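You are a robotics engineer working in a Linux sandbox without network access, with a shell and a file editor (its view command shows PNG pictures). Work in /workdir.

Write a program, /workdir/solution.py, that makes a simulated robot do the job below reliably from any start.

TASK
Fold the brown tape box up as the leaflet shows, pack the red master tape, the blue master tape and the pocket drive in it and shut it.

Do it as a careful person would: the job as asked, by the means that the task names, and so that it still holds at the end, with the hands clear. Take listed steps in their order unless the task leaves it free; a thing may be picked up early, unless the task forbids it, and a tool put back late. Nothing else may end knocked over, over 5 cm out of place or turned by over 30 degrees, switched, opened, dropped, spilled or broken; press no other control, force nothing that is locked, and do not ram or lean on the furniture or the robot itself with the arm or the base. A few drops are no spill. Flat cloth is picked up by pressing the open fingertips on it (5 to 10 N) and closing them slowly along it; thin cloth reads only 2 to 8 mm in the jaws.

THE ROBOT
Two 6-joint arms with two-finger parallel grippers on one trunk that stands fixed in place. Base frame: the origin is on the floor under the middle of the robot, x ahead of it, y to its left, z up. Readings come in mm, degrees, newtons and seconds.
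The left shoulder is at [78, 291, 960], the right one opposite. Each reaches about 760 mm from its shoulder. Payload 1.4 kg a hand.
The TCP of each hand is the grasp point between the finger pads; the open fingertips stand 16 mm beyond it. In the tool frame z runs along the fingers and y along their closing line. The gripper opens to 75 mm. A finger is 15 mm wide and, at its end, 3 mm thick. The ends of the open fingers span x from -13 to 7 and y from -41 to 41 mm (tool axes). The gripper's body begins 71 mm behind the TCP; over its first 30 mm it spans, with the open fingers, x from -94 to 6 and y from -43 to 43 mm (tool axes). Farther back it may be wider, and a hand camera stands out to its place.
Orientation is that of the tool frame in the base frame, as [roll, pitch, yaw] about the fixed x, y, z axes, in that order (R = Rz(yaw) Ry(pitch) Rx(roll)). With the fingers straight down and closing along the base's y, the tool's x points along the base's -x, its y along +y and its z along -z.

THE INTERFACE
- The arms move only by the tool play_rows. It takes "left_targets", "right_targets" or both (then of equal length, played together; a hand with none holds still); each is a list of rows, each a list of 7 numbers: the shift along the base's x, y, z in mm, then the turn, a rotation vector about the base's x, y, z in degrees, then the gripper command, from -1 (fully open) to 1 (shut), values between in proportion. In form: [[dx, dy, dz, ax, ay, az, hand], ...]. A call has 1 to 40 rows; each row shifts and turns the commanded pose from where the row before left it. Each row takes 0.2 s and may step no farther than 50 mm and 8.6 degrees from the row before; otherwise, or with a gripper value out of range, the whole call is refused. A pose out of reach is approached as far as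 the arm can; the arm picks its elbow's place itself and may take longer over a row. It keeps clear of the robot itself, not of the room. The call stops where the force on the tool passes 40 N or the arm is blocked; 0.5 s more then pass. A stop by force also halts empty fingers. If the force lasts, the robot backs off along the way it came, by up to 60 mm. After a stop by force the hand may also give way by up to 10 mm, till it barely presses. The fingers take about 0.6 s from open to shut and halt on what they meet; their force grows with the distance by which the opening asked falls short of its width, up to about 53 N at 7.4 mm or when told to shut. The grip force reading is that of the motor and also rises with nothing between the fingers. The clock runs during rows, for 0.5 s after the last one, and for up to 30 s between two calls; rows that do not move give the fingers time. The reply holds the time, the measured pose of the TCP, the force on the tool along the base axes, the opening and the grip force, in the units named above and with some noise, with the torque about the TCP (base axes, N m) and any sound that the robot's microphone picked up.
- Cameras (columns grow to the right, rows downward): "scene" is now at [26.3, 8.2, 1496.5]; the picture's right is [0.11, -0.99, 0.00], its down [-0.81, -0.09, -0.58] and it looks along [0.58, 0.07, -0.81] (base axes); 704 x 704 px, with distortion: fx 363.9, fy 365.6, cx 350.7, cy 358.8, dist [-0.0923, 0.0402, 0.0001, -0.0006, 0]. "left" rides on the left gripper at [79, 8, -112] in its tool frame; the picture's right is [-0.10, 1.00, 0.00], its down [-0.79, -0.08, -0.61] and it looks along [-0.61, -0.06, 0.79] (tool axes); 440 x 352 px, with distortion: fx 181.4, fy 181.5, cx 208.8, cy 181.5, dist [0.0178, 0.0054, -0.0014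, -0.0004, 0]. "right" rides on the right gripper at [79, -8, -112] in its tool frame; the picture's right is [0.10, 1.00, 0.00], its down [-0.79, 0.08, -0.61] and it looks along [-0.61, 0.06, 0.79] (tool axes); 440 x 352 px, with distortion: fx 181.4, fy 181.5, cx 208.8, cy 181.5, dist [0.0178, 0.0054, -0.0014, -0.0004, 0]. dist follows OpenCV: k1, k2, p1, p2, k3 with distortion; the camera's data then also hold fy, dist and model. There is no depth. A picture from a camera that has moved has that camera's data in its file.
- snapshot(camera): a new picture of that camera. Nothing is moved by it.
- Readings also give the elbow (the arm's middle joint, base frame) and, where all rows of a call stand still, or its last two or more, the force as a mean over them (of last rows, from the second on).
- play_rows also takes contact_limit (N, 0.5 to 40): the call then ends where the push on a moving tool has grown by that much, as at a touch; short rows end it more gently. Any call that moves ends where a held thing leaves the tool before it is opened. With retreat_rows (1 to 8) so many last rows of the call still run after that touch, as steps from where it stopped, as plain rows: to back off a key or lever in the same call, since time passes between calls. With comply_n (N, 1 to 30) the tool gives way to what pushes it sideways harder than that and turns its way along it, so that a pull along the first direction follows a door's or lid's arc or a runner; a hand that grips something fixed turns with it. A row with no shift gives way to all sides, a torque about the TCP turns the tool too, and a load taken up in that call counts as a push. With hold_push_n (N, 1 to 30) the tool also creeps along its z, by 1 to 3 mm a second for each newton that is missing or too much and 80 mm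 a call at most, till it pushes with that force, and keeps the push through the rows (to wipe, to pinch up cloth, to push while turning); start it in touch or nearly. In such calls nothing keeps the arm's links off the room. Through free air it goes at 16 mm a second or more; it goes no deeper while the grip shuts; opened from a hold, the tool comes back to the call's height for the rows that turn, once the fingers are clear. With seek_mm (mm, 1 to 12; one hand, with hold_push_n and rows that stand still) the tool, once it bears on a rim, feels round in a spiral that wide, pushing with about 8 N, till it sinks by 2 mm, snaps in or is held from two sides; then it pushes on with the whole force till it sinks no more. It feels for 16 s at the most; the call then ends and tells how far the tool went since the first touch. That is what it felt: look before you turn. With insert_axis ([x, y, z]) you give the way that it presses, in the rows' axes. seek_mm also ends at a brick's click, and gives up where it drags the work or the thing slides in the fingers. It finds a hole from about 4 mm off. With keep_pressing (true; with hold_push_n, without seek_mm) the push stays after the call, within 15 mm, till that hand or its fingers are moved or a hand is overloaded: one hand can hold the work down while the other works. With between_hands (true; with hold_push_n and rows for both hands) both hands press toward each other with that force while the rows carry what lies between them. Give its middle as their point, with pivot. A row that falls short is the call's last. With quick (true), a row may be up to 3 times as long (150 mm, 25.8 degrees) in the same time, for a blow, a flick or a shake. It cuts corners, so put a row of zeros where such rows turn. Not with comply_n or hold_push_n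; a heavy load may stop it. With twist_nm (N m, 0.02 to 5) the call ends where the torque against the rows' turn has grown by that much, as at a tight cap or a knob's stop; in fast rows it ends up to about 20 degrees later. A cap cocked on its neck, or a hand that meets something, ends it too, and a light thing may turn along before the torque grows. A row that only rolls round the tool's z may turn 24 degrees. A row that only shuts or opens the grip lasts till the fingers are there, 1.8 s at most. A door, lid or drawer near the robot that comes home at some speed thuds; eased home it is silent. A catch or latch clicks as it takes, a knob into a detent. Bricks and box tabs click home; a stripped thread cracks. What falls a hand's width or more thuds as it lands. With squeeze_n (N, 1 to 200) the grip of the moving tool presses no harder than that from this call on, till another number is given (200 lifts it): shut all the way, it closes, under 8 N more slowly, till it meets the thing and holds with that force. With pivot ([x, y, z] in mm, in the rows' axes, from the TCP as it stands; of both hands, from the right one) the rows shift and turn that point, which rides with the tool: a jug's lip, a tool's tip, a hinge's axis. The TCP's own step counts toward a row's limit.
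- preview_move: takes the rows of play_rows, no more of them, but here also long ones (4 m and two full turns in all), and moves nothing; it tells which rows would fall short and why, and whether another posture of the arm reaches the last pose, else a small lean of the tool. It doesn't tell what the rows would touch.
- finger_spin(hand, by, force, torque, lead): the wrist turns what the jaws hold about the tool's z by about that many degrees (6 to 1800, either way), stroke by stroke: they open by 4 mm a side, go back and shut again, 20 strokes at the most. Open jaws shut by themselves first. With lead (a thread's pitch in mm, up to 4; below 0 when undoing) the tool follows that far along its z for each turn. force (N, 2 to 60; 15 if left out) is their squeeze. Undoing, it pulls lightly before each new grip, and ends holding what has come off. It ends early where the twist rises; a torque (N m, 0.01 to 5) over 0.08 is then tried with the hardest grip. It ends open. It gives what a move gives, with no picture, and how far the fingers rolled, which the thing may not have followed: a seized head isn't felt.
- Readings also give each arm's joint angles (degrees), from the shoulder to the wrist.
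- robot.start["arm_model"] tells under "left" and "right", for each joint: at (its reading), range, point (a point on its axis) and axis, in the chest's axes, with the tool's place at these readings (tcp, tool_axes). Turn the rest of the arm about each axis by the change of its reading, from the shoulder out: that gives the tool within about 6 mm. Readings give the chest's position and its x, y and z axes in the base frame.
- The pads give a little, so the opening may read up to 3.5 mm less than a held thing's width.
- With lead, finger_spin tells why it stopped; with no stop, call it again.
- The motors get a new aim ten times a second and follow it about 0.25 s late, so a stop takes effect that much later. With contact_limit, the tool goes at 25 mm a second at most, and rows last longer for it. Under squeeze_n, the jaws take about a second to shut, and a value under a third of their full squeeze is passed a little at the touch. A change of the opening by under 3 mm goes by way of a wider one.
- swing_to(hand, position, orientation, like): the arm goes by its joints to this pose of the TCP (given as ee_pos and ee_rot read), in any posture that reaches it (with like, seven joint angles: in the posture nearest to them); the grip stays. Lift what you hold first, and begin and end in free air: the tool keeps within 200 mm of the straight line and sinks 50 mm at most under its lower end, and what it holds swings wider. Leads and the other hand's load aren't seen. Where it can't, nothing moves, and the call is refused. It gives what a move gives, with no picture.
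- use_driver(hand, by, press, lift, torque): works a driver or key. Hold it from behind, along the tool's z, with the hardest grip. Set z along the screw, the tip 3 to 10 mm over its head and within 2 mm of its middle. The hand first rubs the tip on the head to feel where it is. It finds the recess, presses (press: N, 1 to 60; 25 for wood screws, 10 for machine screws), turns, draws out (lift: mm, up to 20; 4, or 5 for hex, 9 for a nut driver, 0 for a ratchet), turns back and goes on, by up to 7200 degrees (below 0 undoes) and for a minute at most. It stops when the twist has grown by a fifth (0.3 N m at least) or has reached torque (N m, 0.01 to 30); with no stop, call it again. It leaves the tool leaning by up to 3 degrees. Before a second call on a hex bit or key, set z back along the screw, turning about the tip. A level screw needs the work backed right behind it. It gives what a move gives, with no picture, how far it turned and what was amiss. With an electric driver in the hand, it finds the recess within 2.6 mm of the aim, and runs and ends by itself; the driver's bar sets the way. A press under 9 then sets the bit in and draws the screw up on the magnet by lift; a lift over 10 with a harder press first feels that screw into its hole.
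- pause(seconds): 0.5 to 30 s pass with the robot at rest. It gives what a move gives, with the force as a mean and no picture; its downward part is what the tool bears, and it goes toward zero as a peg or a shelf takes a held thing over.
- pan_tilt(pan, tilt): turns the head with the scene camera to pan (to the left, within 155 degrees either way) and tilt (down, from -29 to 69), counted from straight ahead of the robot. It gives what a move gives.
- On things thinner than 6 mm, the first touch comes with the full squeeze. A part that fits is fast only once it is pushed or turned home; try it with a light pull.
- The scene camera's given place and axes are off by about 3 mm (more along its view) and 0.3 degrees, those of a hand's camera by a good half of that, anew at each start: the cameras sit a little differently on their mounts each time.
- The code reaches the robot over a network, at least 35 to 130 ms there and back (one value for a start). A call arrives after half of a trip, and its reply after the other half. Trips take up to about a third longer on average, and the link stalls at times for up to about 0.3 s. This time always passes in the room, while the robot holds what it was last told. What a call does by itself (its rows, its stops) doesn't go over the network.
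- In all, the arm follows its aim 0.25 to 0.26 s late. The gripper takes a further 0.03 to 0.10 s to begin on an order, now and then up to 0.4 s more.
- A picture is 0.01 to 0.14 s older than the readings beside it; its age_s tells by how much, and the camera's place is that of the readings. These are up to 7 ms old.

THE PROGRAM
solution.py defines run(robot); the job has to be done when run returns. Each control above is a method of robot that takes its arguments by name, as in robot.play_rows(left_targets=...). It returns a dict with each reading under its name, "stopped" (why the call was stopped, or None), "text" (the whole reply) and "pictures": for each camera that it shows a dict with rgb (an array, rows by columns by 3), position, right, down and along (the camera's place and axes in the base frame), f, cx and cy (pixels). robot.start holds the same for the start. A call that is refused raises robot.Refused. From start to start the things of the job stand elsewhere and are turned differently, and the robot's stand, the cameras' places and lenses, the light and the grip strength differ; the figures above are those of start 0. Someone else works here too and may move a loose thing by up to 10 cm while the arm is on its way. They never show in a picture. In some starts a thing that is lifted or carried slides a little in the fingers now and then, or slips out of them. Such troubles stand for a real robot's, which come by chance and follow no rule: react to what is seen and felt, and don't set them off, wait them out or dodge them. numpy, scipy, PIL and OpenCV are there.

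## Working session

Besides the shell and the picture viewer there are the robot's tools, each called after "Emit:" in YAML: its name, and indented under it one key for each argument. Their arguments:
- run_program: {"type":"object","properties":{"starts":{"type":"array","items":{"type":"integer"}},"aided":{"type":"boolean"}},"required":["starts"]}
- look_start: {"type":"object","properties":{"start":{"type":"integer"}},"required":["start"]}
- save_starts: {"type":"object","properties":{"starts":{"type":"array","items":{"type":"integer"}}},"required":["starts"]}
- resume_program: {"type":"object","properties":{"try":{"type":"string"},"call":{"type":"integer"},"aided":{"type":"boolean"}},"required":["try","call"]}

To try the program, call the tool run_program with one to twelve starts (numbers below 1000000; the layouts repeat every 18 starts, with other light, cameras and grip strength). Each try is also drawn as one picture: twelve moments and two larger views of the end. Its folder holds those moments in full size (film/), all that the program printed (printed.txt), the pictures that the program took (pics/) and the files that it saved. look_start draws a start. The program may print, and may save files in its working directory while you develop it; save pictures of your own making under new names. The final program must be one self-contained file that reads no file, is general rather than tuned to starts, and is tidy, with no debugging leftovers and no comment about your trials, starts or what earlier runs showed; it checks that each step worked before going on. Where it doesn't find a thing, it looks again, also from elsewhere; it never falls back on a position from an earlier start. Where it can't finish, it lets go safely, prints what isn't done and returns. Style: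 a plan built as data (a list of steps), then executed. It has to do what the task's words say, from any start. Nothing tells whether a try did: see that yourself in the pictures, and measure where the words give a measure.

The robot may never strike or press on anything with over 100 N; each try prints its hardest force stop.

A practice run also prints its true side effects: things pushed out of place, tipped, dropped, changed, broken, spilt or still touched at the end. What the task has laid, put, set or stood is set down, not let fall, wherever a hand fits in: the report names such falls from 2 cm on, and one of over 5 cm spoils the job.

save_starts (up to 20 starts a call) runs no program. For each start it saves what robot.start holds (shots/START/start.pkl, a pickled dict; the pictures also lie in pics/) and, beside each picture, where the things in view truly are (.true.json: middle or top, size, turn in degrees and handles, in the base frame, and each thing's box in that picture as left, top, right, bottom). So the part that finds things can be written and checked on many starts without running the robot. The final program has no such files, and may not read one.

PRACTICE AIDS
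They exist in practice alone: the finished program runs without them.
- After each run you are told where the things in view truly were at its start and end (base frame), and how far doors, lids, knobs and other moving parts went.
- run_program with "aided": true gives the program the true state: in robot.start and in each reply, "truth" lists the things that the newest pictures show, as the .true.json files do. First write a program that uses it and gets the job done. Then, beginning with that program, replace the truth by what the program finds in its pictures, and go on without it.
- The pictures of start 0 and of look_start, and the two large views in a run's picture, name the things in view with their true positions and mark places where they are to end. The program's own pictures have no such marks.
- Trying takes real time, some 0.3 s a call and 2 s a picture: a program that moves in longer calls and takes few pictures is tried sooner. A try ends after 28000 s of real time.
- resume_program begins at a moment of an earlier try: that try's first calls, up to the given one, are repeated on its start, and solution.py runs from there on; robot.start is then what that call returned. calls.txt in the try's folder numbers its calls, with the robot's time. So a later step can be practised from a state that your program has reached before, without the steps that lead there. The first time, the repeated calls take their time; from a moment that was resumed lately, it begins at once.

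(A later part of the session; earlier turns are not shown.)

Emit:
run_program:
  starts: [20,18,71,66,68,63]
  aided: true

```text
start 20: the program ran to its end; ended at 1572 s after 838 calls; force stops 3, the hardest at 40 N; side effects: none; picture: runs/052_start20/film.png
truly, at the start (base frame, mm): brown tape box middle [396.0, 18.0, 751.0], turned 31.0 degrees; master tape middle [401.0, -340.0, 758.0], turned -48.0 degrees; brown tape box inside top [395.0, 19.0, 753.0], turned 31.0 degrees; master tape middle [438.0, -197.0, 761.0], turned -91.0 degrees; pocket drive middle [609.0, -185.0, 758.0], turned 33.0 degrees; brown tape box left back ear middle [234.0, 63.0, 751.0], turned to 0.0 degrees (shut 90.0, open 0.0); brown tape box left side middle [295.0, -42.0, 751.0], turned to 0.0 degrees (shut 90.0, open 0.0); brown tape box back wall middle [334.0, 123.0, 751.0], turned to -0.0 degrees (shut 90.0, open 0.0); brown tape box left lid wing middle [180.0, 172.0, 751.0], turned to 0.0 degrees (shut 90.0, open 0.0); brown tape box lid middle [274.0, 224.0, 751.0], turned to 0.0 degrees (shut 90.0, open 0.0); brown tape box left front ear middle [358.0, -147.0, 751.0], turned to 0.0 degrees (shut 90.0, open 0.0); brown tape box right back ear middle [435.0, 182.0, 751.0], turned to 0.0 degrees (shut 90.0, open 0.0); brown tape box front wall middle [459.0, -87.0, 752.0], turned to 0.0 degrees (shut 90.0, open 0.0); brown tape box right side middle [497.0, 78.0, 752.0], turned to -0.0 degrees (shut 90.0, open 0.0); brown tape box wall top middle [473.0, -112.0, 752.0], turned to -0.0 degrees (shut 90.0, open 0.0); brown tape box right lid wing middle [365.0, 281.0, 751.0], turned to 0.0 degrees (shut 90.0, open 0.0)
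truly, at the end (base frame, mm): brown tape box middle [398.0, 19.0, 751.0], turned 0.0 degrees; master tape middle [401.0, -340.0, 758.0], turned -48.0 degrees; brown tape box inside top [398.0, 21.0, 753.0], turned 0.0 degrees; master tape middle [346.0, -261.0, 758.0], turned 164.0 degrees; pocket drive middle [551.0, -245.0, 758.0], turned 35.0 degrees; brown tape box lid flap middle [396.0, 345.0, 772.0], turned to 103.2 degrees (shut 90.0, open 0.0); brown tape box left lid wing middle [309.0, 262.0, 772.0], turned to 89.7 degrees (shut 90.0, open 0.0); brown tape box lid middle [397.0, 259.0, 752.0], turned to -0.0 degrees (shut 90.0, open 0.0); brown tape box right lid wing middle [483.0, 263.0, 772.0], turned to 90.5 degrees (shut 90.0, open 0.0); brown tape box left back ear middle [335.0, 111.0, 777.0], turned to 92.0 degrees (shut 90.0, open 0.0); brown tape box back wall middle [397.0, 142.0, 752.0], turned to 0.0 degrees (shut 90.0, open 0.0); brown tape box wall top middle [399.0, -74.0, 803.0], turned to 81.5 degrees (shut 90.0, open 0.0); brown tape box front wall middle [399.0, -77.0, 777.0], turned to 89.5 degrees (shut 90.0, open 0.0)
truly, parts that move: brown tape box left back ear turns from 90 (shut) to 0 (open) degrees: 0 at the start, -18.7 to 163.7 on the way, 92 at the end; brown tape box left side turns from 90 (shut) to 0 (open) degrees: 0 at the start, 0 to 144.5 on the way, 90.8 at the end; brown tape box back wall turns from 90 (shut) to 0 (open) degrees: -0 at the start, -1.1 to 1.6 on the way, 0 at the end; brown tape box left lid wing turns from 90 (shut) to 0 (open) degrees: 0 at the start, 0 to 154.3 on the way, 89.7 at the end; brown tape box lid turns from 90 (shut) to 0 (open) degrees: 0 at the start, -0.2 to 0.5 on the way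, -0 at the end; brown tape box left front ear turns from 90 (shut) to 0 (open) degrees: 0 at the start, -18.4 to 151.8 on the way, 89.6 at the end; brown tape box right back ear turns from 90 (shut) to 0 (open) degrees: 0 at the start, -26 to 148 on the way, 83.5 at the end; brown tape box front wall turns from 90 (shut) to 0 (open) degrees: 0 at the start, -2.3 to 90.5 on the way, 89.5 at the end
trouble: a move was stopped: stopped in row 22 (right hand): the force on the tool passed its limit at 40 N (the readings are from after the stop); the commanded pose is now the measured one
trouble: the box is not where it was
trouble: the pocket drive could not be picked up
trouble: the pocket drive could not be picked up
Not done: pack the pocket drive; pack the red tape; pack the blue tape; shut the lid (the pocket drive could not be picked up).

start 18: the program ran to its end; ended at 337 s after 172 calls; force stops 2, the hardest at 40 N; side effects: none; picture: runs/052_start18/film.png
truly, at the start (base frame, mm): brown tape box middle [473.0, 196.0, 751.0], turned -17.0 degrees; master tape middle [379.0, -229.0, 758.0], turned -100.0 degrees; brown tape box inside top [474.0, 197.0, 753.0], turned -17.0 degrees; master tape middle [735.0, -82.0, 758.0], turned -60.0 degrees; pocket drive middle [519.0, -97.0, 758.0], turned 22.0 degrees; brown tape box left front ear middle [325.0, 113.0, 751.0], turned to -0.0 degrees (shut 90.0, open 0.0); brown tape box left side middle [361.0, 230.0, 751.0], turned to 0.0 degrees (shut 90.0, open 0.0); brown tape box front wall middle [437.0, 79.0, 751.0], turned to -0.0 degrees (shut 90.0, open 0.0); brown tape box wall top middle [428.0, 51.0, 751.0], turned to 0.0 degrees (shut 90.0, open 0.0); brown tape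 box inner wall middle [420.0, 24.0, 751.0], turned to 0.0 degrees (shut 90.0, open 0.0); brown tape box left back ear middle [398.0, 347.0, 751.0], turned to 0.0 degrees (shut 90.0, open 0.0); brown tape box right front ear middle [548.0, 44.0, 751.0], turned to -0.0 degrees (shut 90.0, open 0.0); brown tape box back wall middle [509.0, 312.0, 751.0], turned to -0.0 degrees (shut 90.0, open 0.0); brown tape box right side middle [585.0, 161.0, 751.0], turned to 0.0 degrees (shut 90.0, open 0.0); brown tape box right back ear middle [621.0, 277.0, 751.0], turned to 0.0 degrees (shut 90.0, open 0.0); brown tape box left lid wing middle [443.0, 459.0, 751.0], turned to 0.0 degrees (shut 90.0, open 0.0)
truly, at the end (base frame, mm): brown tape box middle [268.0, 216.0, 752.0], turned -27.0 degrees; master tape middle [377.0, -229.0, 758.0], turned -102.0 degrees; brown tape box inside top [269.0, 217.0, 753.0], turned -27.0 degrees; master tape middle [544.0, -238.0, 758.0], turned 44.0 degrees; pocket drive middle [453.0, -270.0, 758.0], turned 20.0 degrees; brown tape box right side middle [355.0, 172.0, 777.0], turned to 77.7 degrees (shut 90.0, open 0.0); brown tape box right back ear middle [410.0, 280.0, 776.0], turned to -0.8 degrees (shut 90.0, open 0.0); brown tape box right front ear middle [300.0, 63.0, 776.0], turned to -0.8 degrees (shut 90.0, open 0.0); brown tape box back wall middle [324.0, 325.0, 752.0], turned to 0.0 degrees (shut 90.0, open 0.0); brown tape box front wall middle [213.0, 107.0, 751.0], turned to -0.2 degrees (shut 90.0, open 0.0); brown tape box wall top middle [200.0, 81.0, 751.0], turned to -0.0 degrees (shut 90.0, open 0.0); brown tape box left side middle [164.0, 269.0, 752.0], turned to 0.2 degrees (shut 90.0, open 0.0); brown tape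 box inner wall middle [187.0, 56.0, 751.0], turned to -0.0 degrees (shut 90.0, open 0.0); brown tape box left back ear middle [219.0, 377.0, 752.0], turned to 0.5 degrees (shut 90.0, open 0.0); brown tape box left front ear middle [109.0, 160.0, 751.0], turned to -0.1 degrees (shut 90.0, open 0.0); brown tape box right lid wing middle [474.0, 384.0, 752.0], turned to 0.0 degrees (shut 90.0, open 0.0)
truly, parts that move: brown tape box left front ear turns from 90 (shut) to 0 (open) degrees: -0 at the start, -0.1 to -0 on the way, -0.1 at the end; brown tape box left side turns from 90 (shut) to 0 (open) degrees: 0 at the start, 0 to 0.2 on the way, 0.2 at the end; brown tape box front wall turns from 90 (shut) to 0 (open) degrees: -0 at the start, -0.2 to 0.3 on the way, -0.2 at the end; brown tape box wall top turns from 90 (shut) to 0 (open) degrees: 0 at the start, 0 to 0 on the way, -0 at the end; brown tape box inner wall turns from 90 (shut) to 0 (open) degrees: 0 at the start, 0 to 0 on the way, -0 at the end; brown tape box left back ear turns from 90 (shut) to 0 (open) degrees: 0 at the start, 0 to 0.7 on the way, 0.5 at the end; brown tape box right front ear turns from 90 (shut) to 0 (open) degrees: -0 at the start, -0.8 to -0 on the way, -0.8 at the end; brown tape box back wall turns from 90 (shut) to 0 (open) degrees: -0 at the start, -0 to 0.1 on the way, 0 at the end
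trouble: the box is not where it was
trouble: the box is not where it was
Not done: fold up the far side; fold up the near side; fold in the ears; roll and lock the front wall; fold up the far wing; fold up the near wing; fold up the flap; pack the pocket drive; pack the red tape; pack the blue tape; shut the lid (the box is not where it was).

start 71: the program ran to its end; ended at 274 s after 135 calls; force stops 1, the hardest at 40 N; side effects: tape box right side is still touched; picture: runs/052_start71/film.png
truly, at the start (base frame, mm): brown tape box middle [497.0, 71.0, 751.0], turned 4.0 degrees; master tape middle [485.0, -302.0, 758.0], turned -7.0 degrees; brown tape box inside top [496.0, 73.0, 753.0], turned 4.0 degrees; master tape middle [592.0, -222.0, 758.0], turned 120.0 degrees; pocket drive middle [731.0, -131.0, 758.0], turned 126.0 degrees; brown tape box left side middle [380.0, 63.0, 751.0], turned to 0.0 degrees (shut 90.0, open 0.0); brown tape box left back ear middle [372.0, 185.0, 751.0], turned to 0.0 degrees (shut 90.0, open 0.0); brown tape box left front ear middle [388.0, -59.0, 751.0], turned to -0.0 degrees (shut 90.0, open 0.0); brown tape box inner wall middle [509.0, -108.0, 751.0], turned to 0.0 degrees (shut 90.0, open 0.0); brown tape box wall top middle [507.0, -79.0, 751.0], turned to -0.0 degrees (shut 90.0, open 0.0); brown tape box left lid wing middle [373.0, 306.0, 751.0], turned to 0.0 degrees (shut 90.0, open 0.0); brown tape box front wall middle [505.0, -51.0, 751.0], turned to -0.0 degrees (shut 90.0, open 0.0); brown tape box back wall middle [488.0, 193.0, 751.0], turned to -0.0 degrees (shut 90.0, open 0.0); brown tape box lid middle [480.0, 310.0, 751.0], turned to 0.0 degrees (shut 90.0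, open 0.0); brown tape box right front ear middle [622.0, -43.0, 751.0], turned to -0.0 degrees (shut 90.0, open 0.0); brown tape box right side middle [613.0, 79.0, 751.0], turned to 0.0 degrees (shut 90.0, open 0.0)
truly, at the end (base frame, mm): brown tape box middle [201.0, -46.0, 98.0], turned -179.0 degrees; master tape middle [423.0, -347.0, 758.0], turned -59.0 degrees; brown tape box inside top [200.0, -44.0, 97.0], turned -179.0 degrees; master tape middle [500.0, -364.0, 758.0], turned 119.0 degrees; pocket drive middle [478.0, -228.0, 758.0], turned 127.0 degrees
truly, parts that move: brown tape box left side turns from 90 (shut) to 0 (open) degrees: 0 at the start, 0 to 0.2 on the way, 0.2 at the end; brown tape box left back ear turns from 90 (shut) to 0 (open) degrees: 0 at the start, 0 to 0.2 on the way, 0.2 at the end; brown tape box left front ear turns from 90 (shut) to 0 (open) degrees: -0 at the start, -0.1 to -0 on the way, 0 at the end; brown tape box inner wall turns from 90 (shut) to 0 (open) degrees: 0 at the start, 0 to 0 on the way, -0 at the end; brown tape box wall top turns from 90 (shut) to 0 (open) degrees: -0 at the start, -0.1 to -0 on the way, -0.1 at the end; brown tape box left lid wing turns from 90 (shut) to 0 (open) degrees: 0 at the start, 0 to 0 on the way, 0 at the end; brown tape box front wall turns from 90 (shut) to 0 (open) degrees: -0 at the start, -0 to 0.2 on the way, 0.2 at the end; brown tape box back wall turns from 90 (shut) to 0 (open) degrees: -0 at the start, -0 to 0.1 on the way, 0 at the end
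trouble: the box is not where it was
trouble: the box is not to be seen
Not done: fold up the far side; fold up the near side; fold in the ears; roll and lock the front wall; fold up the far wing; fold up the near wing; fold up the flap; pack the pocket drive; pack the red tape; pack the blue tape; shut the lid (the box is not to be seen).

start 66: the program ran to its end; ended at 725 s after 391 calls; force stops 0; side effects: none; picture: runs/052_start66/film.png
truly, at the start (base frame, mm): brown tape box middle [363.0, 146.0, 751.0], turned -14.0 degrees; master tape middle [302.0, -277.0, 758.0], turned 100.0 degrees; brown tape box inside top [363.0, 148.0, 753.0], turned -14.0 degrees; master tape middle [303.0, -181.0, 758.0], turned 171.0 degrees; pocket drive middle [416.0, -202.0, 758.0], turned 146.0 degrees; brown tape box left front ear middle [220.0, 55.0, 751.0], turned to -0.0 degrees (shut 90.0, open 0.0); brown tape box front wall middle [334.0, 28.0, 751.0], turned to -0.0 degrees (shut 90.0, open 0.0); brown tape box wall top middle [327.0, 0.0, 751.0], turned to -0.0 degrees (shut 90.0, open 0.0); brown tape box inner wall middle [320.0, -28.0, 751.0], turned to 0.0 degrees (shut 90.0, open 0.0); brown tape box left side middle [249.0, 174.0, 751.0], turned to 0.0 degrees (shut 90.0, open 0.0); brown tape box right front ear middle [448.0, 0.0, 751.0], turned to -0.0 degrees (shut 90.0, open 0.0); brown tape box right side middle [477.0, 119.0, 751.0], turned to 0.0 degrees (shut 90.0, open 0.0); brown tape box left back ear middle [278.0, 292.0, 751.0], turned to 0.0 degrees (shut 90.0, open 0.0); brown tape box back wall middle [391.0, 265.0, 751.0], turned to -0.0 degrees (shut 90.0, open 0.0); brown tape box right back ear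 middle [505.0, 237.0, 751.0], turned to 0.0 degrees (shut 90.0, open 0.0); brown tape box lid middle [419.0, 379.0, 751.0], turned to 0.0 degrees (shut 90.0, open 0.0)
truly, at the end (base frame, mm): brown tape box middle [401.0, 129.0, 751.0], turned 7.0 degrees; master tape middle [302.0, -277.0, 758.0], turned 100.0 degrees; brown tape box inside top [401.0, 131.0, 753.0], turned 7.0 degrees; master tape middle [303.0, -181.0, 758.0], turned 171.0 degrees; pocket drive middle [416.0, -202.0, 758.0], turned 146.0 degrees; brown tape box left lid wing middle [264.0, 357.0, 752.0], turned to 0.2 degrees (shut 90.0, open 0.0); brown tape box lid flap middle [357.0, 478.0, 752.0], turned to 0.1 degrees (shut 90.0, open 0.0); brown tape box lid middle [371.0, 367.0, 752.0], turned to -0.1 degrees (shut 90.0, open 0.0); brown tape box left back ear middle [322.0, 212.0, 781.0], turned to 93.6 degrees (shut 90.0, open 0.0); brown tape box back wall middle [386.0, 251.0, 752.0], turned to 0.0 degrees (shut 90.0, open 0.0); brown tape box right lid wing middle [477.0, 384.0, 752.0], turned to 0.3 degrees (shut 90.0, open 0.0); brown tape box right back ear middle [458.0, 231.0, 783.0], turned to 89.0 degrees (shut 90.0, open 0.0); brown tape box left side middle [306.0, 117.0, 777.0], turned to 80.3 degrees (shut 90.0, open 0.0)
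truly, parts that move: brown tape box left front ear turns from 90 (shut) to 0 (open) degrees: -0 at the start, -0.3 to 151.7 on the way, 86.1 at the end; brown tape box front wall turns from 90 (shut) to 0 (open) degrees: -0 at the start, -3.1 to 90.6 on the way, 15.5 at the end; brown tape box wall top turns from 90 (shut) to 0 (open) degrees: -0 at the start, -0.2 to 61.1 on the way, 25 at the end; brown tape box inner wall turns from 90 (shut) to 0 (open) degrees: 0 at the start, -0.1 to 130.1 on the way, 73.7 at the end; brown tape box left side turns from 90 (shut) to 0 (open) degrees: 0 at the start, 0 to 126.1 on the way, 80.3 at the end; brown tape box right front ear turns from 90 (shut) to 0 (open) degrees: -0 at the start, -2 to 151.7 on the way, 86.1 at the end; brown tape box right side turns from 90 (shut) to 0 (open) degrees: 0 at the start, 0 to 135.3 on the way, 77.2 at the end; brown tape box left back ear turns from 90 (shut) to 0 (open) degrees: 0 at the start, -0.3 to 164.2 on the way, 93.6 at the end
trouble: the inner wall did not lock
trouble: the inner wall did not lock
Not done: roll and lock the front wall; fold up the far wing; fold up the near wing; fold up the flap; pack the pocket drive; pack the red tape; pack the blue tape; shut the lid (the inner wall did not lock).

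start 68: the program ran to its end; ended at 1367 s after 740 calls; force stops 2, the hardest at 40 N; side effects: none; picture: runs/052_start68/film.png
truly, at the start (base frame, mm): brown tape box middle [331.0, 69.0, 751.0], turned 7.0 degrees; master tape middle [359.0, -167.0, 760.0], turned -66.0 degrees; brown tape box inside top [331.0, 70.0, 753.0], turned 7.0 degrees; master tape middle [283.0, -289.0, 758.0], turned 136.0 degrees; pocket drive middle [508.0, -250.0, 760.0], turned 91.0 degrees; brown tape box left side middle [215.0, 54.0, 751.0], turned to -0.0 degrees (shut 90.0, open 0.0); brown tape box front wall middle [347.0, -53.0, 751.0], turned to -0.0 degrees (shut 90.0, open 0.0); brown tape box left front ear middle [231.0, -68.0, 751.0], turned to -0.0 degrees (shut 90.0, open 0.0); brown tape box back wall middle [316.0, 190.0, 751.0], turned to 0.0 degrees (shut 90.0, open 0.0); brown tape box left back ear middle [200.0, 175.0, 751.0], turned to 0.0 degrees (shut 90.0, open 0.0); brown tape box wall top middle [350.0, -81.0, 751.0], turned to -0.0 degrees (shut 90.0, open 0.0); brown tape box right side middle [448.0, 83.0, 751.0], turned to -0.0 degrees (shut 90.0, open 0.0); brown tape box inner wall middle [354.0, -110.0, 751.0], turned to 0.0 degrees (shut 90.0, open 0.0); brown tape box right front ear middle [463.0, -38.0, 751.0], turned to -0.0 degrees (shut 90.0, open 0.0); brown tape box right back ear middle [432.0, 204.0, 751.0], turned to 0.0 degrees (shut 90.0, open 0.0); brown tape box lid middle [302.0, 306.0, 751.0], turned to 0.0 degrees (shut 90.0, open 0.0)
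truly, at the end (base frame, mm): brown tape box middle [393.0, 16.0, 751.0], turned -1.0 degrees; master tape middle [429.0, -19.0, 761.0], turned 82.0 degrees; brown tape box inside top [393.0, 18.0, 753.0], turned -1.0 degrees; master tape middle [358.0, -10.0, 761.0], turned -91.0 degrees; pocket drive middle [392.0, 67.0, 761.0], turned 179.0 degrees; brown tape box left lid wing middle [308.0, 92.0, 874.0], turned to 90.5 degrees (shut 90.0, open 0.0); brown tape box lid middle [395.0, 111.0, 878.0], turned to 57.4 degrees (shut 90.0, open 0.0); brown tape box left back ear middle [332.0, 111.0, 777.0], turned to 89.8 degrees (shut 90.0, open 0.0)
truly, parts that move: brown tape box left side turns from 90 (shut) to 0 (open) degrees: -0 at the start, -0 to 141.9 on the way, 90.8 at the end; brown tape box front wall turns from 90 (shut) to 0 (open) degrees: -0 at the start, -3.2 to 90.6 on the way, 89.5 at the end; brown tape box left front ear turns from 90 (shut) to 0 (open) degrees: -0 at the start, -12 to 151.1 on the way, 89.6 at the end; brown tape box back wall turns from 90 (shut) to 0 (open) degrees: 0 at the start, -0.8 to 90.5 on the way, 85.5 at the end; brown tape box left back ear turns from 90 (shut) to 0 (open) degrees: 0 at the start, -12.3 to 163.8 on the way, 89.8 at the end; brown tape box wall top turns from 90 (shut) to 0 (open) degrees: -0 at the start, -0.2 to 98.3 on the way, 82.8 at the end; brown tape box right side turns from 90 (shut) to 0 (open) degrees: -0 at the start, -0 to 145.3 on the way, 89.5 at the end; brown tape box inner wall turns from 90 (shut) to 0 (open) degrees: 0 at the start, 0 to 109.3 on the way, 96.3 at the end
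trouble: the box is not where it was
The box is folded, packed and shut.

start 63: the program ran to its end; ended at 680 s after 361 calls; force stops 1, the hardest at 40 N; side effects: none; picture: runs/052_start63/film.png
truly, at the start (base frame, mm): brown tape box middle [299.0, 153.0, 751.0], turned -14.0 degrees; master tape middle [229.0, -148.0, 758.0], turned -53.0 degrees; brown tape box inside top [300.0, 154.0, 753.0], turned -14.0 degrees; master tape middle [291.0, -273.0, 758.0], turned -155.0 degrees; pocket drive middle [460.0, -122.0, 758.0], turned -17.0 degrees; brown tape box inner wall middle [256.0, -22.0, 751.0], turned to 0.0 degrees (shut 90.0, open 0.0); brown tape box front wall middle [270.0, 34.0, 751.0], turned to -0.0 degrees (shut 90.0, open 0.0); brown tape box wall top middle [263.0, 6.0, 751.0], turned to -0.0 degrees (shut 90.0, open 0.0); brown tape box right side middle [413.0, 125.0, 751.0], turned to 0.0 degrees (shut 90.0, open 0.0); brown tape box right front ear middle [384.0, 6.0, 751.0], turned to -0.0 degrees (shut 90.0, open 0.0); brown tape box left side middle [185.0, 181.0, 751.0], turned to 0.0 degrees (shut 90.0, open 0.0); brown tape box left front ear middle [156.0, 61.0, 751.0], turned to -0.0 degrees (shut 90.0, open 0.0); brown tape box back wall middle [328.0, 271.0, 751.0], turned to -0.0 degrees (shut 90.0, open 0.0); brown tape box right back ear middle [442.0, 243.0, 751.0], turned to 0.0 degrees (shut 90.0, open 0.0); brown tape box left back ear middle [215.0, 299.0, 751.0], turned to 0.0 degrees (shut 90.0, open 0.0); brown tape box lid middle [356.0, 385.0, 751.0], turned to 0.0 degrees (shut 90.0, open 0.0)
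truly, at the end (base frame, mm): brown tape box middle [443.0, 9.0, 751.0], turned 13.0 degrees; master tape middle [397.0, -215.0, 758.0], turned -53.0 degrees; brown tape box inside top [443.0, 11.0, 753.0], turned 13.0 degrees; master tape middle [291.0, -273.0, 758.0], turned -155.0 degrees; pocket drive middle [459.0, -329.0, 761.0], turned 2.0 degrees; brown tape box lid flap middle [367.0, 352.0, 752.0], turned to 0.4 degrees (shut 90.0, open 0.0); brown tape box left lid wing middle [286.0, 222.0, 752.0], turned to 0.5 degrees (shut 90.0, open 0.0); brown tape box lid middle [391.0, 242.0, 752.0], turned to -0.0 degrees (shut 90.0, open 0.0); brown tape box right lid wing middle [475.0, 265.0, 772.0], turned to 89.9 degrees (shut 90.0, open 0.0)
truly, parts that move: brown tape box inner wall turns from 90 (shut) to 0 (open) degrees: 0 at the start, 0 to 110.2 on the way, 95 at the end; brown tape box front wall turns from 90 (shut) to 0 (open) degrees: -0 at the start, -6.9 to 90.5 on the way, 89.5 at the end; brown tape box wall top turns from 90 (shut) to 0 (open) degrees: -0 at the start, -0.1 to 97.8 on the way, 84.2 at the end; brown tape box right side turns from 90 (shut) to 0 (open) degrees: 0 at the start, 0 to 146.9 on the way, 88.9 at the end; brown tape box right front ear turns from 90 (shut) to 0 (open) degrees: -0 at the start, -24.3 to 150.4 on the way, 89.6 at the end; brown tape box left side turns from 90 (shut) to 0 (open) degrees: 0 at the start, 0 to 145.4 on the way, 90.8 at the end; brown tape box left front ear turns from 90 (shut) to 0 (open) degrees: -0 at the start, -20.5 to 149.9 on the way, 89.6 at the end; brown tape box back wall turns from 90 (shut) to 0 (open) degrees: -0 at the start, -0.5 to 1.5 on the way, 0 at the end
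trouble: the box is not to be seen
trouble: the box is not to be seen
Not done: fold up the near wing; fold up the flap; pack the pocket drive; pack the red tape; pack the blue tape; shut the lid (the box is not to be seen).
```

```bash
cd /workdir; cat runs/052_start18/log.txt | cut -c1-200; echo; cat runs/052_start71/log.txt | cut -c1-200
```

```text
#0 ===== find the box and the things t=0 box(473,196,0)-17/0 
#3 desk 300.0
#16 ===== put the things aside t=24 
#19 item r pocket drive 0.73 [515. -94.  22.] [-3.9  3.3  0. ]
#21 slid r want [ 483 -232   16] is [ 472 -246   16] F [ 1  4 16] w0  
#26   dragged pocket drive [ 474. -256.   24.]
#29 item r blue tape 0.48 [725. -80. 119.] [-10.2   2.2  -1. ]
#31 slid r want [ 633 -188   16] is [ 621 -187   -1] F [2 3 6] w0  
#32   (the arm was blocked (hand on)
#36   dragged blue tape [ 656. -150.  150.]
#39 item r blue tape 0.53 [ 651. -145.  153.] [-6.3  4.1  3. ]
#41   (: the arm was blocked (hand on)
#41 slid r want [ 564 -257   16] is [ 565 -239    5] F [0 1 0] w0  
#42   (the arm was blocked (hand on)
#46   dragged blue tape [ 630. -167.    7.]
#49 item r blue tape 0.68 [ 628. -158.    3.] [-2.2  4.8  0. ]
#51 slid r want [ 545 -273   16] is [ 535 -284   14] F [ 2  3 14] w0  
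#56 item s blue tape 0.44 [ 541. -240.   45.] [-2.9 -1.8  1. ]
#56 item s pocket drive 0.46 [ 455. -272.    5.] [  1.6  -2.3 -15. ]
#56   dragged blue tape [ 541. -240.   45.]
#56 ===== fold up the far side t=131 
#60 slid l want [378 192   1] is [378 187   0] F [3 1 5] w0 box(391,152,0)-19/0  
#65   moved box(390,152,0)-19/0 
#74   lift from 0 tilt 53: w 66>10 [-1 -3 -1] box(389,153,0)-19/0 fS=9
#84   (the force on the tool passed)
#87   stopped stopped in row 12 (left hand): the force on the to box(388,153,0)-19/0 fS=12
#92 look l  far side 9 0.81 0.36 s0 n149 d[-2.9 -0.1 -0.2] fS:9/12
#96   (the arm was blocked (hand on)
#97   lift from 9 tilt 53: w 62>10 [ 1 -1 -1] box(372,160,0)-21/0 fS=31
#113   lift from 29 tilt 53: w 37>11 [-6  0  1] box(359,165,0)-21/0 fS=131
#122   (the force on the tool passed)
#125   stopped stopped in row 34 (left hand): the force on the to box(322,184,0)-25/0 fS=78
#128 look s FAILED far side 74 0.61 0.20 s0 n115 d[ 35.2 -19.6   3.7] fS:74/78
#130 look l  far side 78 0.68 0.78 s3 n148 d[ 0.5 -2.4  0.1] fS:85/78
#135 look l FAILED far side 78 0.47 0.56 s2 n145 d[-2.1 -1.3  0.1] 
#135 look l  far side 78 0.48 0.66 s5 n188 d[11.  -5.5  0.1] fS:99/78
#139   over from 78 w 37/37 [ 3. -3. 13.] box(286,201,0)-27/0 
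#143 look s FAILED far side 78 0.65 0.23 s0 n94 d[ 37.  -21.5   1.1] 
#145 look l  far side 78 0.48 0.81 s1 n155 d[-2.2 -0.7 -0.1] fS:88/78
#150 look l  far side 78 0.45 0.71 s18 n159 d[ 4.9 -4.1 -0.3] fS:98/78
#154   over from 78 w 35/35 [ 4. -2. 12.] box(257,218,0)-29/0 fS=88
#158 look s FAILED far side 78 0.59 0.37 s3 n77 d[ 32.9 -20.1   0.7] 
#160 look l FAILED far side 78 0.23 0.65 s2 n163 d[-2.1 -0.8 -0.1] 
#160 look l FAILED far side 78 0.22 0.65 s1 n163 d[-2.1 -0.8 -0.1] 
#160 TROUBLE the box is not where it was box(268,216,1)-27/0 fS=78
#170 look l FAILED far side 77 0.27 0.53 s4 n142 d[-2.5 -0.9  0. ] 
#170 look l FAILED far side 77 0.25 0.51 s0 n142 d[-2.5 -0.9  0. ] 
#170 TROUBLE the box is not where it was 
#172 END 
#172 wall 343 sim 336.6

#0 ===== find the box and the things t=0 box(497,71,0)4/0 
#3 desk 360.0
#16 ===== put the things aside t=25 
#19 item r blue tape 0.64 [ 599. -214.  121.] [6.9 7.5 1. ]
#21 slid r want [ 522 -334   16] is [ 508 -353   15] F [ 2  3 15] w0  
#26 item s blue tape 0.44 [ 504. -358.  111.] [ 3.8  6.1 -8. ]
#26   dragged blue tape [ 504. -358.  111.]
#29 item r pocket drive 0.38 [ 735. -124.  120.] [ 3.6  7.3 -6. ]
#31   (: the arm was blocked (hand on)
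#31 slid r want [ 602 -175   16] is [ 604 -176   20] F [0 0 0] w0 box(496,72,0)4/0  
#36 item s blue tape 0.41 [ 506. -360.  117.] [ 6.5  3.7 -2. ]
#36   dragged pocket drive [ 612. -174.  130.]
#39 item r pocket drive 0.61 [ 613. -172.  126.] [ 7.1  5.9 -1. ]
#41 slid r want [ 480 -222   16] is [ 480 -226   12] F [ 4  1 14] w0  
#46 item s blue tape 0.44 [ 508. -359.  113.] [ 7.6  4.7 -6. ]
#46   dragged pocket drive [ 486. -225.  127.]
#46 ===== fold up the far side t=103 
#50 slid l want [403 192   1] is [405 190   4] F [ 4 -3  8] w0 box(423,121,0)0/0  
#55   moved 
#64   lift from 0 tilt 53: w 67>10 [ 1 -2  1] box(427,121,0)1/0 fS=4
#70 look l  far side 9 0.93 0.95 s2 n84 d[ 5.7  2.8 -0.2] fS:9/4
#74   lift from 9 tilt 53: w 64>9 [-3  0  2] box(419,121,0)0/0 fS=13
#85   lift from 12 tilt 53: w 62>46 [ 1 -1  1] box(407,122,0)-1/0 fS=62
#96   lift from 31 tilt 53: w 58>12 [2 0 0] fS=134
#106   over from 77 w 36/37 [ 4. -2. 14.] box(358,129,0)-4/0 fS=88
#110 look s FAILED far side 77 0.55 0.28 s1 n135 d[39.5 -4.8  2.2] 
#112 look l  far side 75 0.88 0.78 s4 n150 d[8.6 2.6 0.5] fS:92/75
#120   (the force on the tool passed)
#123   stopped stopped in row 34 (left hand): the force on the to box(201,-46,-653)-179/137 
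#126 look s FAILED far side 76 0.12 0.13 s0 n147 d[171.3 178.6 176.9] 
#126 look s FAILED far side 76 0.18 0.44 s0 n132 d[0. 0. 0.] 
#126 TROUBLE the box is not where it was 
#131 look s FAILED overview  0.28 0.41 s0 n314 d[291. -76. 181.] 
#133 look s FAILED overview  0.28 0.41 s1 n314 d[291. -76. 181.] 
#133 TROUBLE the box is not to be seen 
#135 END 
#135 wall 300 sim 273.9
```

```bash
cd /workdir && cat runs/052_start68/log.txt | cut -c1-170
```

```text
#0 ===== find the box and the things t=0 box(331,69,0)7/0 
#3 desk 200.0
#16 ===== put the things aside t=25 
#19 item r red tape 0.71 [ 352. -166.  116.] [-7.   1.1  2. ]
#22 grasp r want [  -6 -239    6] is [  -8 -237    5] F [0 0 2] w57  
#25 put r want [  21 -408    6] is [  19 -407    4] F [1 0 1] w57 box(331,69,1)7/0  
#29 ===== fold up the far side t=49 
#38   lift from 0 tilt 53: w 71>8 [-2  1  1] box(335,69,0)7/0 fS=12
#49   lift from 10 tilt 53: w 61>46 [0 0 2] box(328,68,0)7/0 fS=69
#60   lift from 34 tilt 53: w 57>11 [0 0 2] box(326,68,0)7/0 fS=136 fFE=-3 fBE=-3
#70   over from 77 w 37/37 [ 3. -1. 20.] box(317,70,0)6/0 fS=145 fFE=-20 fBE=-20
#76 look l  far side 85 0.81 0.73 s8 n158 d[ 3.2  1.9 -0.4] fS:98/85
#76 ===== fold up the near side t=142 box(327,71,0)7/0 fS=85 fFE=-6 fBE=-6
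#84   moved box(395,127,1)22/0 
#93   lift from 0 tilt 51: w 66>10 [5 0 4] box(392,126,0)21/0 nS=3
#103   lift from 3 tilt 51: w 66>12 [ 5 -1  4] box(393,126,0)21/0 nS=14
#114   lift from 12 tilt 51: w 66>46 [ 4 -2  5] box(408,129,0)23/0 nS=56
#120 look l  near side 29 0.60 0.81 s2 n118 d[-3.3  2.1  0.6] nS:29/26
#125   lift from 29 tilt 49: w 65>42 [2 0 4] box(425,131,0)25/0 nS=76
#129 look s  near side 44 0.70 0.87 s3 n75 d[-10.6  -1.6  -1.5] nS:44/40
#131 look l  near side 42 0.52 0.74 s5 n113 d[-2.7  2.   0.9] 
#141   lift from 41 tilt 47: w 61>13 [ 3 -1  4] box(437,126,0)27/0 nS=130
#147 look l  near side 76 0.53 0.66 s1 n161 d[-2.7  3.7  0.1] nS:76/73
#151   over from 76 w 37/36 [-3. -3. 19.] box(437,127,0)27/0 nS=142 nFE=-12 nBE=-12
#152   (the force on the tool passed i)
#155   stopped stopped in row 4 (left hand): the force on the too box(450,135,0)28/0 nS=83 nFE=-0 nBE=-0
#158 look s  near side 88 0.52 0.60 s2 n152 d[-9.1 -2.2 -1. ] nS:88/83
#160 ===== fold in the ears t=290 
#168   moved box(409,125,0)7/0 
#178   ear -4 2.9 box(404,123,1)8/0 fS=88 fBE=154
#185   ear -4 2.0 box(405,124,2)8/1 nS=89 FW=-3 nBE=164 fS=86 IW=2 fBE=88
#192   ear 14 1.8 box(405,124,1)8/0 nS=84 FW=0 nBE=93 fS=90 IW=0 fFE=151
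#199   ear -4 2.0 box(405,124,1)8/1 nS=89 nFE=151 fS=86 fFE=86
#201 ===== roll and lock the front wall t=403 box(405,124,1)8/0 nS=84 nFE=86
#208 lifted l want [-64 -96  58] is [-62 -95  58] F [ 0 -1 -1] w2 box(404,121,20)8/9 nFE=90 
#209 under r want [ -10 -188   12] is [ -10 -190   10] F [ 3 -2 -2] w0 box(397,126,21)11/9 nFE=87 
#215 square l want [-35  45   1] is [-42  50   1] F [-3 -1 24] w56 box(396,130,0)11/0 nS=92 FW=5 WT=3 IW=2 
#216 up r want [-10 -97  93] is [-10 -90 101] F [-2 -1  1] w62 FW=90 nFE=90 WT=8 IW=6 fFE=90 
#217 f[0. 0.] r want [-10 -83  88] is [-11 -70  93] F [-3 -3  1] w62 WT=24 IW=14 
#218 f[-1. -1.] r want [-10 -83  88] is [-10 -72  93] F [-1 -3  3] w62  
#219 f[-2. -2.] r want [-10 -83  88] is [-10 -71  90] F [-1 -1  4] w62 WT=27 
#220 f[-2. -2.] r want [-10 -74  78] is [-10 -66  73] F [0 0 5] w60 WT=50 fFE=93 
#221 f[0. 0.] r want [-10 -69  68] is [-10 -67  56] F [0 0 4] w56 FW=84 WT=83 fS=87 fFE=89 
#222 f[-0.  1.] r want [-10 -69  68] is [-10 -67  57] F [-2 -1  2] w56 IW=11 
#223 f[-0.  3.] r want [-10 -69  68] is [-10 -66  59] F [-1  0  3] w56  
#224 f[-0.  4.] r want [-10 -66  60] is [ -9 -67  57] F [-1 -2  4] w54 WT=85 IW=9 
#225 f[-0.  4.] r want [-10 -62  51] is [ -9 -66  56] F [-1 -2  5] w52 IW=12 
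#226 f[0. 0.] r want [-10 -99  38] is [-13 -99  24] F [ 0 -1  4] w45 FW=90 WT=98 fS=90 IW=27 fFE=92 
#227 f[0. 2.] r want [-10 -99  38] is [-13 -99  24] F [-3 -3  1] w45  
#228 f[0. 4.] r want [-10 -99  38] is [-14 -99  24] F [-3 -2  0] w44  
#229   (the held thing left the tool;)
#230 f[0. 5.] r want [-10 -99  24] is [-13 -99  24] F [4 0 4] w35 box(397,130,0)11/0 IW=38 fFE=90 
#231   (the held thing left the tool;)
#232 f[0. 5.] r want [-10 -99  14] is [-12 -98  25] F [3 0 5] w28 IW=48 
#233 f[0. 4.] r want [-10 -99  14] is [-12 -98  25] F [-2 -4  4] w28  
#234 f[0. 2.] r want [-10 -99  14] is [-12 -99  23] F [ 0 -2  6] w28  
#235 f[0. 0.] r want [-10 -99  10] is [-12 -98  24] F [-3 -4  7] w21 IW=60 
#236 f[ 0. -2.] r want [-10 -99  10] is [-12 -98  23] F [-4 -5  8] w21  
#237 f[ 0. -4.] r want [-10 -99  10] is [-13 -98  22] F [-1 -4 12] w21  
#238 shut r want [-10 -99  10] is [-12 -95  25] F [ 2 -3  5] w16 WT=80 fS=89 IW=87 
#242 shut r want [-10 -99  10] is [-12 -99  24] F [-1 -3  5] w9 WT=71 IW=109 
#246 shut r want [-10 -99  10] is [-11 -98  23] F [ 1 -2  5] w8 WT=82 IW=99 ['heard: click, click']
#248 off r want [-10 -95  80] is [ -9 -92  81] F [0 0 0] w26  
#249 top r want [-10 -81  48] is [-11 -82  44] F [ 1  3 15] w0 WT=84 IW=96 
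#255 ===== fold up the far wing t=484 box(398,130,0)11/0 
#264   lift from 0 tilt 53: w 62>11 [-8  1  3] box(399,131,1)10/0 fW=7
#270 look l  far wing 4 0.97 0.94 s3 n124 d[1.  3.5 0.9] fW:4/7
#274   lift from 4 tilt 53: w 52>12 [-8  1  6] box(395,128,1)12/0 
#284   lift from 6 tilt 53: w 52>13 [-7  1  5] box(389,123,1)13/0 
#294   lift from 7 tilt 53: w 55>13 [-7  2  6] box(386,121,1)13/0 
#304   lift from 7 tilt 51: w 46>14 [-7  2  5] box(379,114,1)14/0 
#314   lift from 7 tilt 47: w 49>14 [-5  2  6] box(373,108,1)15/0 fW=6
#324   lift from 7 tilt 45: w 54>14 [-6  4  4] box(367,102,1)16/0 
#333   moved box(383,20,1)8/0 
#342   lift from 8 tilt 53: w 58>13 [-8  2  5] box(381,18,1)9/0 
#346 look s  far wing 6 0.94 0.82 s3 n415 d[0.4 2.1 0.4] IW:105/96 fW:21/6
#352   lift from 7 tilt 53: w 50>13 [-5  4  5] box(374,13,1)10/0 
#362   lift from 7 tilt 53: w 49>14 [-7  2  5] box(369,8,1)12/0 
#372   lift from 7 tilt 53: w 63>15 [-4  3  5] box(363,0,1)14/0 fW=25
#388   lift from 23 tilt 53: w 54>14 [-4  4  6] box(358,-5,1)15/0 fW=12
#394 look l  far wing 14 0.83 0.52 s0 n149 d[0.9 2.4 1. ] 
#398   lift from 14 tilt 53: w 53>14 [-6  4  7] box(355,-8,1)17/0 
#408   lift from 12 tilt 53: w 56>13 [-4  6  6] box(352,-13,1)18/0 
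#419   lift from 13 tilt 53: w 65>38 [-3  4  4] box(346,-22,1)20/0 fW=64
#435   lift from 32 tilt 27: w 58>18 [-4  6  5] box(347,-21,1)20/0 fW=112
#439 look r    0.92 0.77 s24 n281 d[0.6 7.  0.1] WT:96/84 fW:32/60
#444   moved box(384,16,1)8/0 fW=60
#453   over from 61 w 18/18 [ 3.  0. 19.] fW=151
#459 ===== fold up the near wing t=859 box(382,14,1)8/0 fW=88
#467   moved box(463,2,0)12/0 
#476   lift from 0 tilt 49: w 56>10 [10 -6  0] box(461,1,1)13/0 
#486   lift from 0 tilt 49: w 55>11 [12 -7  0] box(459,1,1)13/0 
#496   lift from 2 tilt 49: w 58>12 [10 -8  0] box(460,0,1)13/0 nW=17 fW=81
#506   (the force on the tool passed)
#509   stopped stopped in row 25 (left hand): the force on the to box(475,3,1)15/0 nW=34
#514 look l  near wing 32 0.68 0.42 s1 n186 d[ 2.5  1.8 -0.1] 
#519   lift from 32 tilt 49: w 58>14 [4 0 3] box(481,-1,1)12/0 nW=128
#534   over from 74 w 19/19 [-4. -1. 18.] nW=156
#540 ===== fold up the flap t=1005 nW=91
#545 look l  flap 0 0.68 0.70 s2 n168 d[5.6 3.9 0.3] fS:98/89
#549   lift from 0 tilt 53: w 60>12 [3 4 1] box(480,1,1)12/0 fl=14
#555 look l  flap 14 0.67 0.76 s2 n167 d[5.4 2.6 0.4] fl:6/14
#560   lift from 14 tilt 53: w 66>15 [2 3 2] box(479,4,1)12/0 fl=140
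#566 look l FAILED flap 76 0.40 0.68 s2 n167 d[5.  2.6 0.8] 
#566 look l FAILED flap 76 0.47 0.59 s5 n150 d[5.  2.6 0.8] 
#566 TROUBLE the box is not where it was fl=76
#576 look l  flap 76 0.58 0.63 s2 n226 d[8.2 0.7 0.2] 
#580   over from 76 w 28/29 [ 1.  4. 13.] box(479,-1,1)12/0 fl=172
#586 look l  flap 105 0.67 0.70 s3 n266 d[7.8 0.7 0.6] fl:105/101
#586 ===== pack the pocket drive t=1087 box(478,7,1)12/0 fl=101
#594   moved box(393,15,1)0/0 
#597 item s pocket drive 0.53 [ 521. -254.   88.] [12.9 -4.2 -3. ]
#600 item r pocket drive 0.66 [ 515. -253.   93.] [ 6.8 -3.   2. ]
#603 grasp r want [ 114 -267    6] is [ 113 -267    2] F [0 0 1] w50  
#609 put r want [ 0 49  9] is [-5 47  5] F [-2 -2  2] w50 box(393,15,0)0/0  
#610 ===== pack the red tape t=1139 fBE=86
#616 item r red tape 0.46 [ 401. -341.   79.] [ -7.5 -10.1  81. ]
#619 grasp r want [  -1 -355    6] is [   4 -359   19] F [-1  1  8] w0  
#623 look s  overview  0.92 0.75 s4 n604 d[10.  -1.4 -0.1] 
#623 item s red tape 0.57 [ 474. -346.  171.] [17.5 -2.6  0. ]
#626 item r red tape 0.38 [ 464. -340.  157.] [  7.8   2.7 -14. ]
#629 grasp r want [  61 -354    6] is [  62 -356   16] F [1 0 6] w0  
#633 look s  overview  0.92 0.75 s5 n604 d[11.4 -2.  -0. ] 
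#633 item s red tape 0.58 [ 474. -351.  173.] [18.1 -4.2  2. ]
#633 item s blue tape 0.75 [ 294. -292.  137.] [11.4 -3.3  1. ]
#636 item r red tape 0.37 [ 460. -341.   14.] [ 3.9  6.5 23. ]
#639 grasp r want [  56 -353    6] is [  57 -354   17] F [0 0 5] w0  
#643 look s  overview  0.92 0.75 s6 n608 d[12.5 -2.8 -0.1] 
#643 item s red tape 0.58 [ 475. -346.  170.] [19.8 -4.1 -1. ]
#643 item s blue tape 0.75 [ 295. -293.  138.] [12.1 -4.   2. ]
#646 item r red tape 0.39 [ 467. -341.  157.] [ 11.8   1.2 -14. ]
#649 grasp r want [  62 -353    6] is [  62 -354   16] F [1 0 6] w0  
#653 look s  overview  0.92 0.75 s5 n610 d[13.5 -3.4 -0.1] 
#653 item s red tape 0.56 [ 475. -334.  172.] [14.2 -3.3  2. ]
#653 item s blue tape 0.75 [ 295. -293.  138.] [12.5 -4.3  2. ]
#656 item r red tape 0.37 [ 469. -330.    2.] [ 8.2  1.2 12. ]
#659 grasp r want [  63 -341    6] is [  63 -343   16] F [0 0 5] w0  
#663 look s  overview  0.92 0.75 s5 n608 d[14.3 -3.9 -0.1] 
#663 item s red tape 0.58 [ 477. -356.  171.] [15.6 -4.4  1. ]
#663 item s blue tape 0.75 [ 296. -294.  137.] [13.2 -5.   1. ]
#666 item r red tape 0.40 [ 468. -350.  147.] [  7.3   2.2 -23. ]
#669 grasp r want [  62 -361    6] is [  59 -363   16] F [0 0 5] w0  
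#673 look s  overview  0.92 0.75 s6 n606 d[15.4 -4.3 -0.1] 
#673 item s red tape 0.59 [ 474. -381.  170.] [24.2 -7.8  6. ]
#673 item s blue tape 0.74 [ 297. -294.  136.] [14.3 -5.3  0. ]
#676 item r red tape 0.38 [ 454. -373.  145.] [  4.    0.1 -19. ]
#679 item r red tape 0.48 [ 467. -386.  171.] [ 17.1 -13.1   7. ]
#682 grasp r want [  59 -397    6] is [  60 -396    6] F [0 0 0] w60  
#686 look r    0.96 0.94 s4 n207 d[14.2 -4.3 -0.3] 
#688 put r want [ 36 -28   9] is [ 36 -28   9] F [0 0 1] w59  
#689 ===== pack the blue tape t=1276 
#692 look s  overview  0.92 0.75 s6 n620 d[15.3 -5.1 -0.2] 
#692 item s blue tape 0.75 [ 298. -295.  137.] [14.6 -5.6  1. ]
#695 item r blue tape 0.72 [ 296. -300.  136.] [ 13.2 -10.5   0. ]
#698 grasp r want [-111 -310    6] is [-112 -310    5] F [0 1 2] w57  
#702 look r    0.98 0.86 s1 n220 d[15.4 -4.1 -0.2] 
#704 put r want [-36 -28   9] is [-37 -27   7] F [-1  0  2] w57  
#705 ===== shut the lid t=1304 
#708 look r    0.81 0.80 s4 n324 d[14.6 -6.3 -0.5] 
#709 clamp r want [  0 -94  32] is [ -1 -95  29] F [-2 -1  6] w9 IW=98 
#712 look l    0.76 0.83 s6 n199 d[16.1 -6.4 -1.4] 
#713 flap up l want [-20 214 202] is [-21 221 203] F [3 1 1] w2 box(392,15,1)0/0 lid=14 fl=82 
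#714 flap off l want [-20 292 142] is [-22 292 142] F [-1  1  0] w34 box(394,16,1)-1/0 lid=-2 fl=95 
#715 under l want [-10 300  26] is [-12 299  27] F [ 1  1 -1] w0 box(394,16,0)-1/0 BW=14 
#716 up l want [-10  93 207] is [-11  92 207] F [1 2 0] w0 BW=84 lid=11 
#717 118 l want [-10  27 191] is [-11  25 190] F [-2  2 -1] w0 BW=90 lid=28 
#719 down l want [-10 -11 165] is [-10 -12 164] F [-3  2 -1] w0 lid=46 fW=85 
#720 down l want [-10 -36 133] is [-10 -36 132] F [-2  2  0] w0 lid=60 fW=87 
#721 down l want [-10 -48 109] is [-10 -48 108] F [1 0 0] w0 lid=71 
#724 down l want [-10 -54  91] is [-11 -54  91] F [-3  2  0] w0 lid=77 
#725 down l want [-10 -56  81] is [-12 -57  80] F [-3  3  0] w0 lid=82 
#728 down l want [-10 -58  70] is [-12 -58  68] F [-2  2  1] w0 lid=86 
#729 down l want [-10 -59  56] is [-12 -59  56] F [-2  2  1] w0 lid=91 
#730 press l want [-10 -59  56] is [-11 -59  52] F [0 1 4] w0  
#731 press l want [-10 -59  56] is [-12 -58  50] F [-2  1 10] w0  
#732 press l want [-10 -59  56] is [-12 -58  49] F [ 2 -2 18] w0 fl=97 
#735 off l want [-10 -59 116] is [-12 -58 118] F [-3  4  0] w0 box(393,16,0)-1/0 BW=86 nBE=90 lid=74 
#740 look s  overview  0.70 0.64 s9 n575 d[ 33.7 -11.4   0.3] lid:88/57
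#740 END lid=57
#740 wall 1254 sim 1366.7
```

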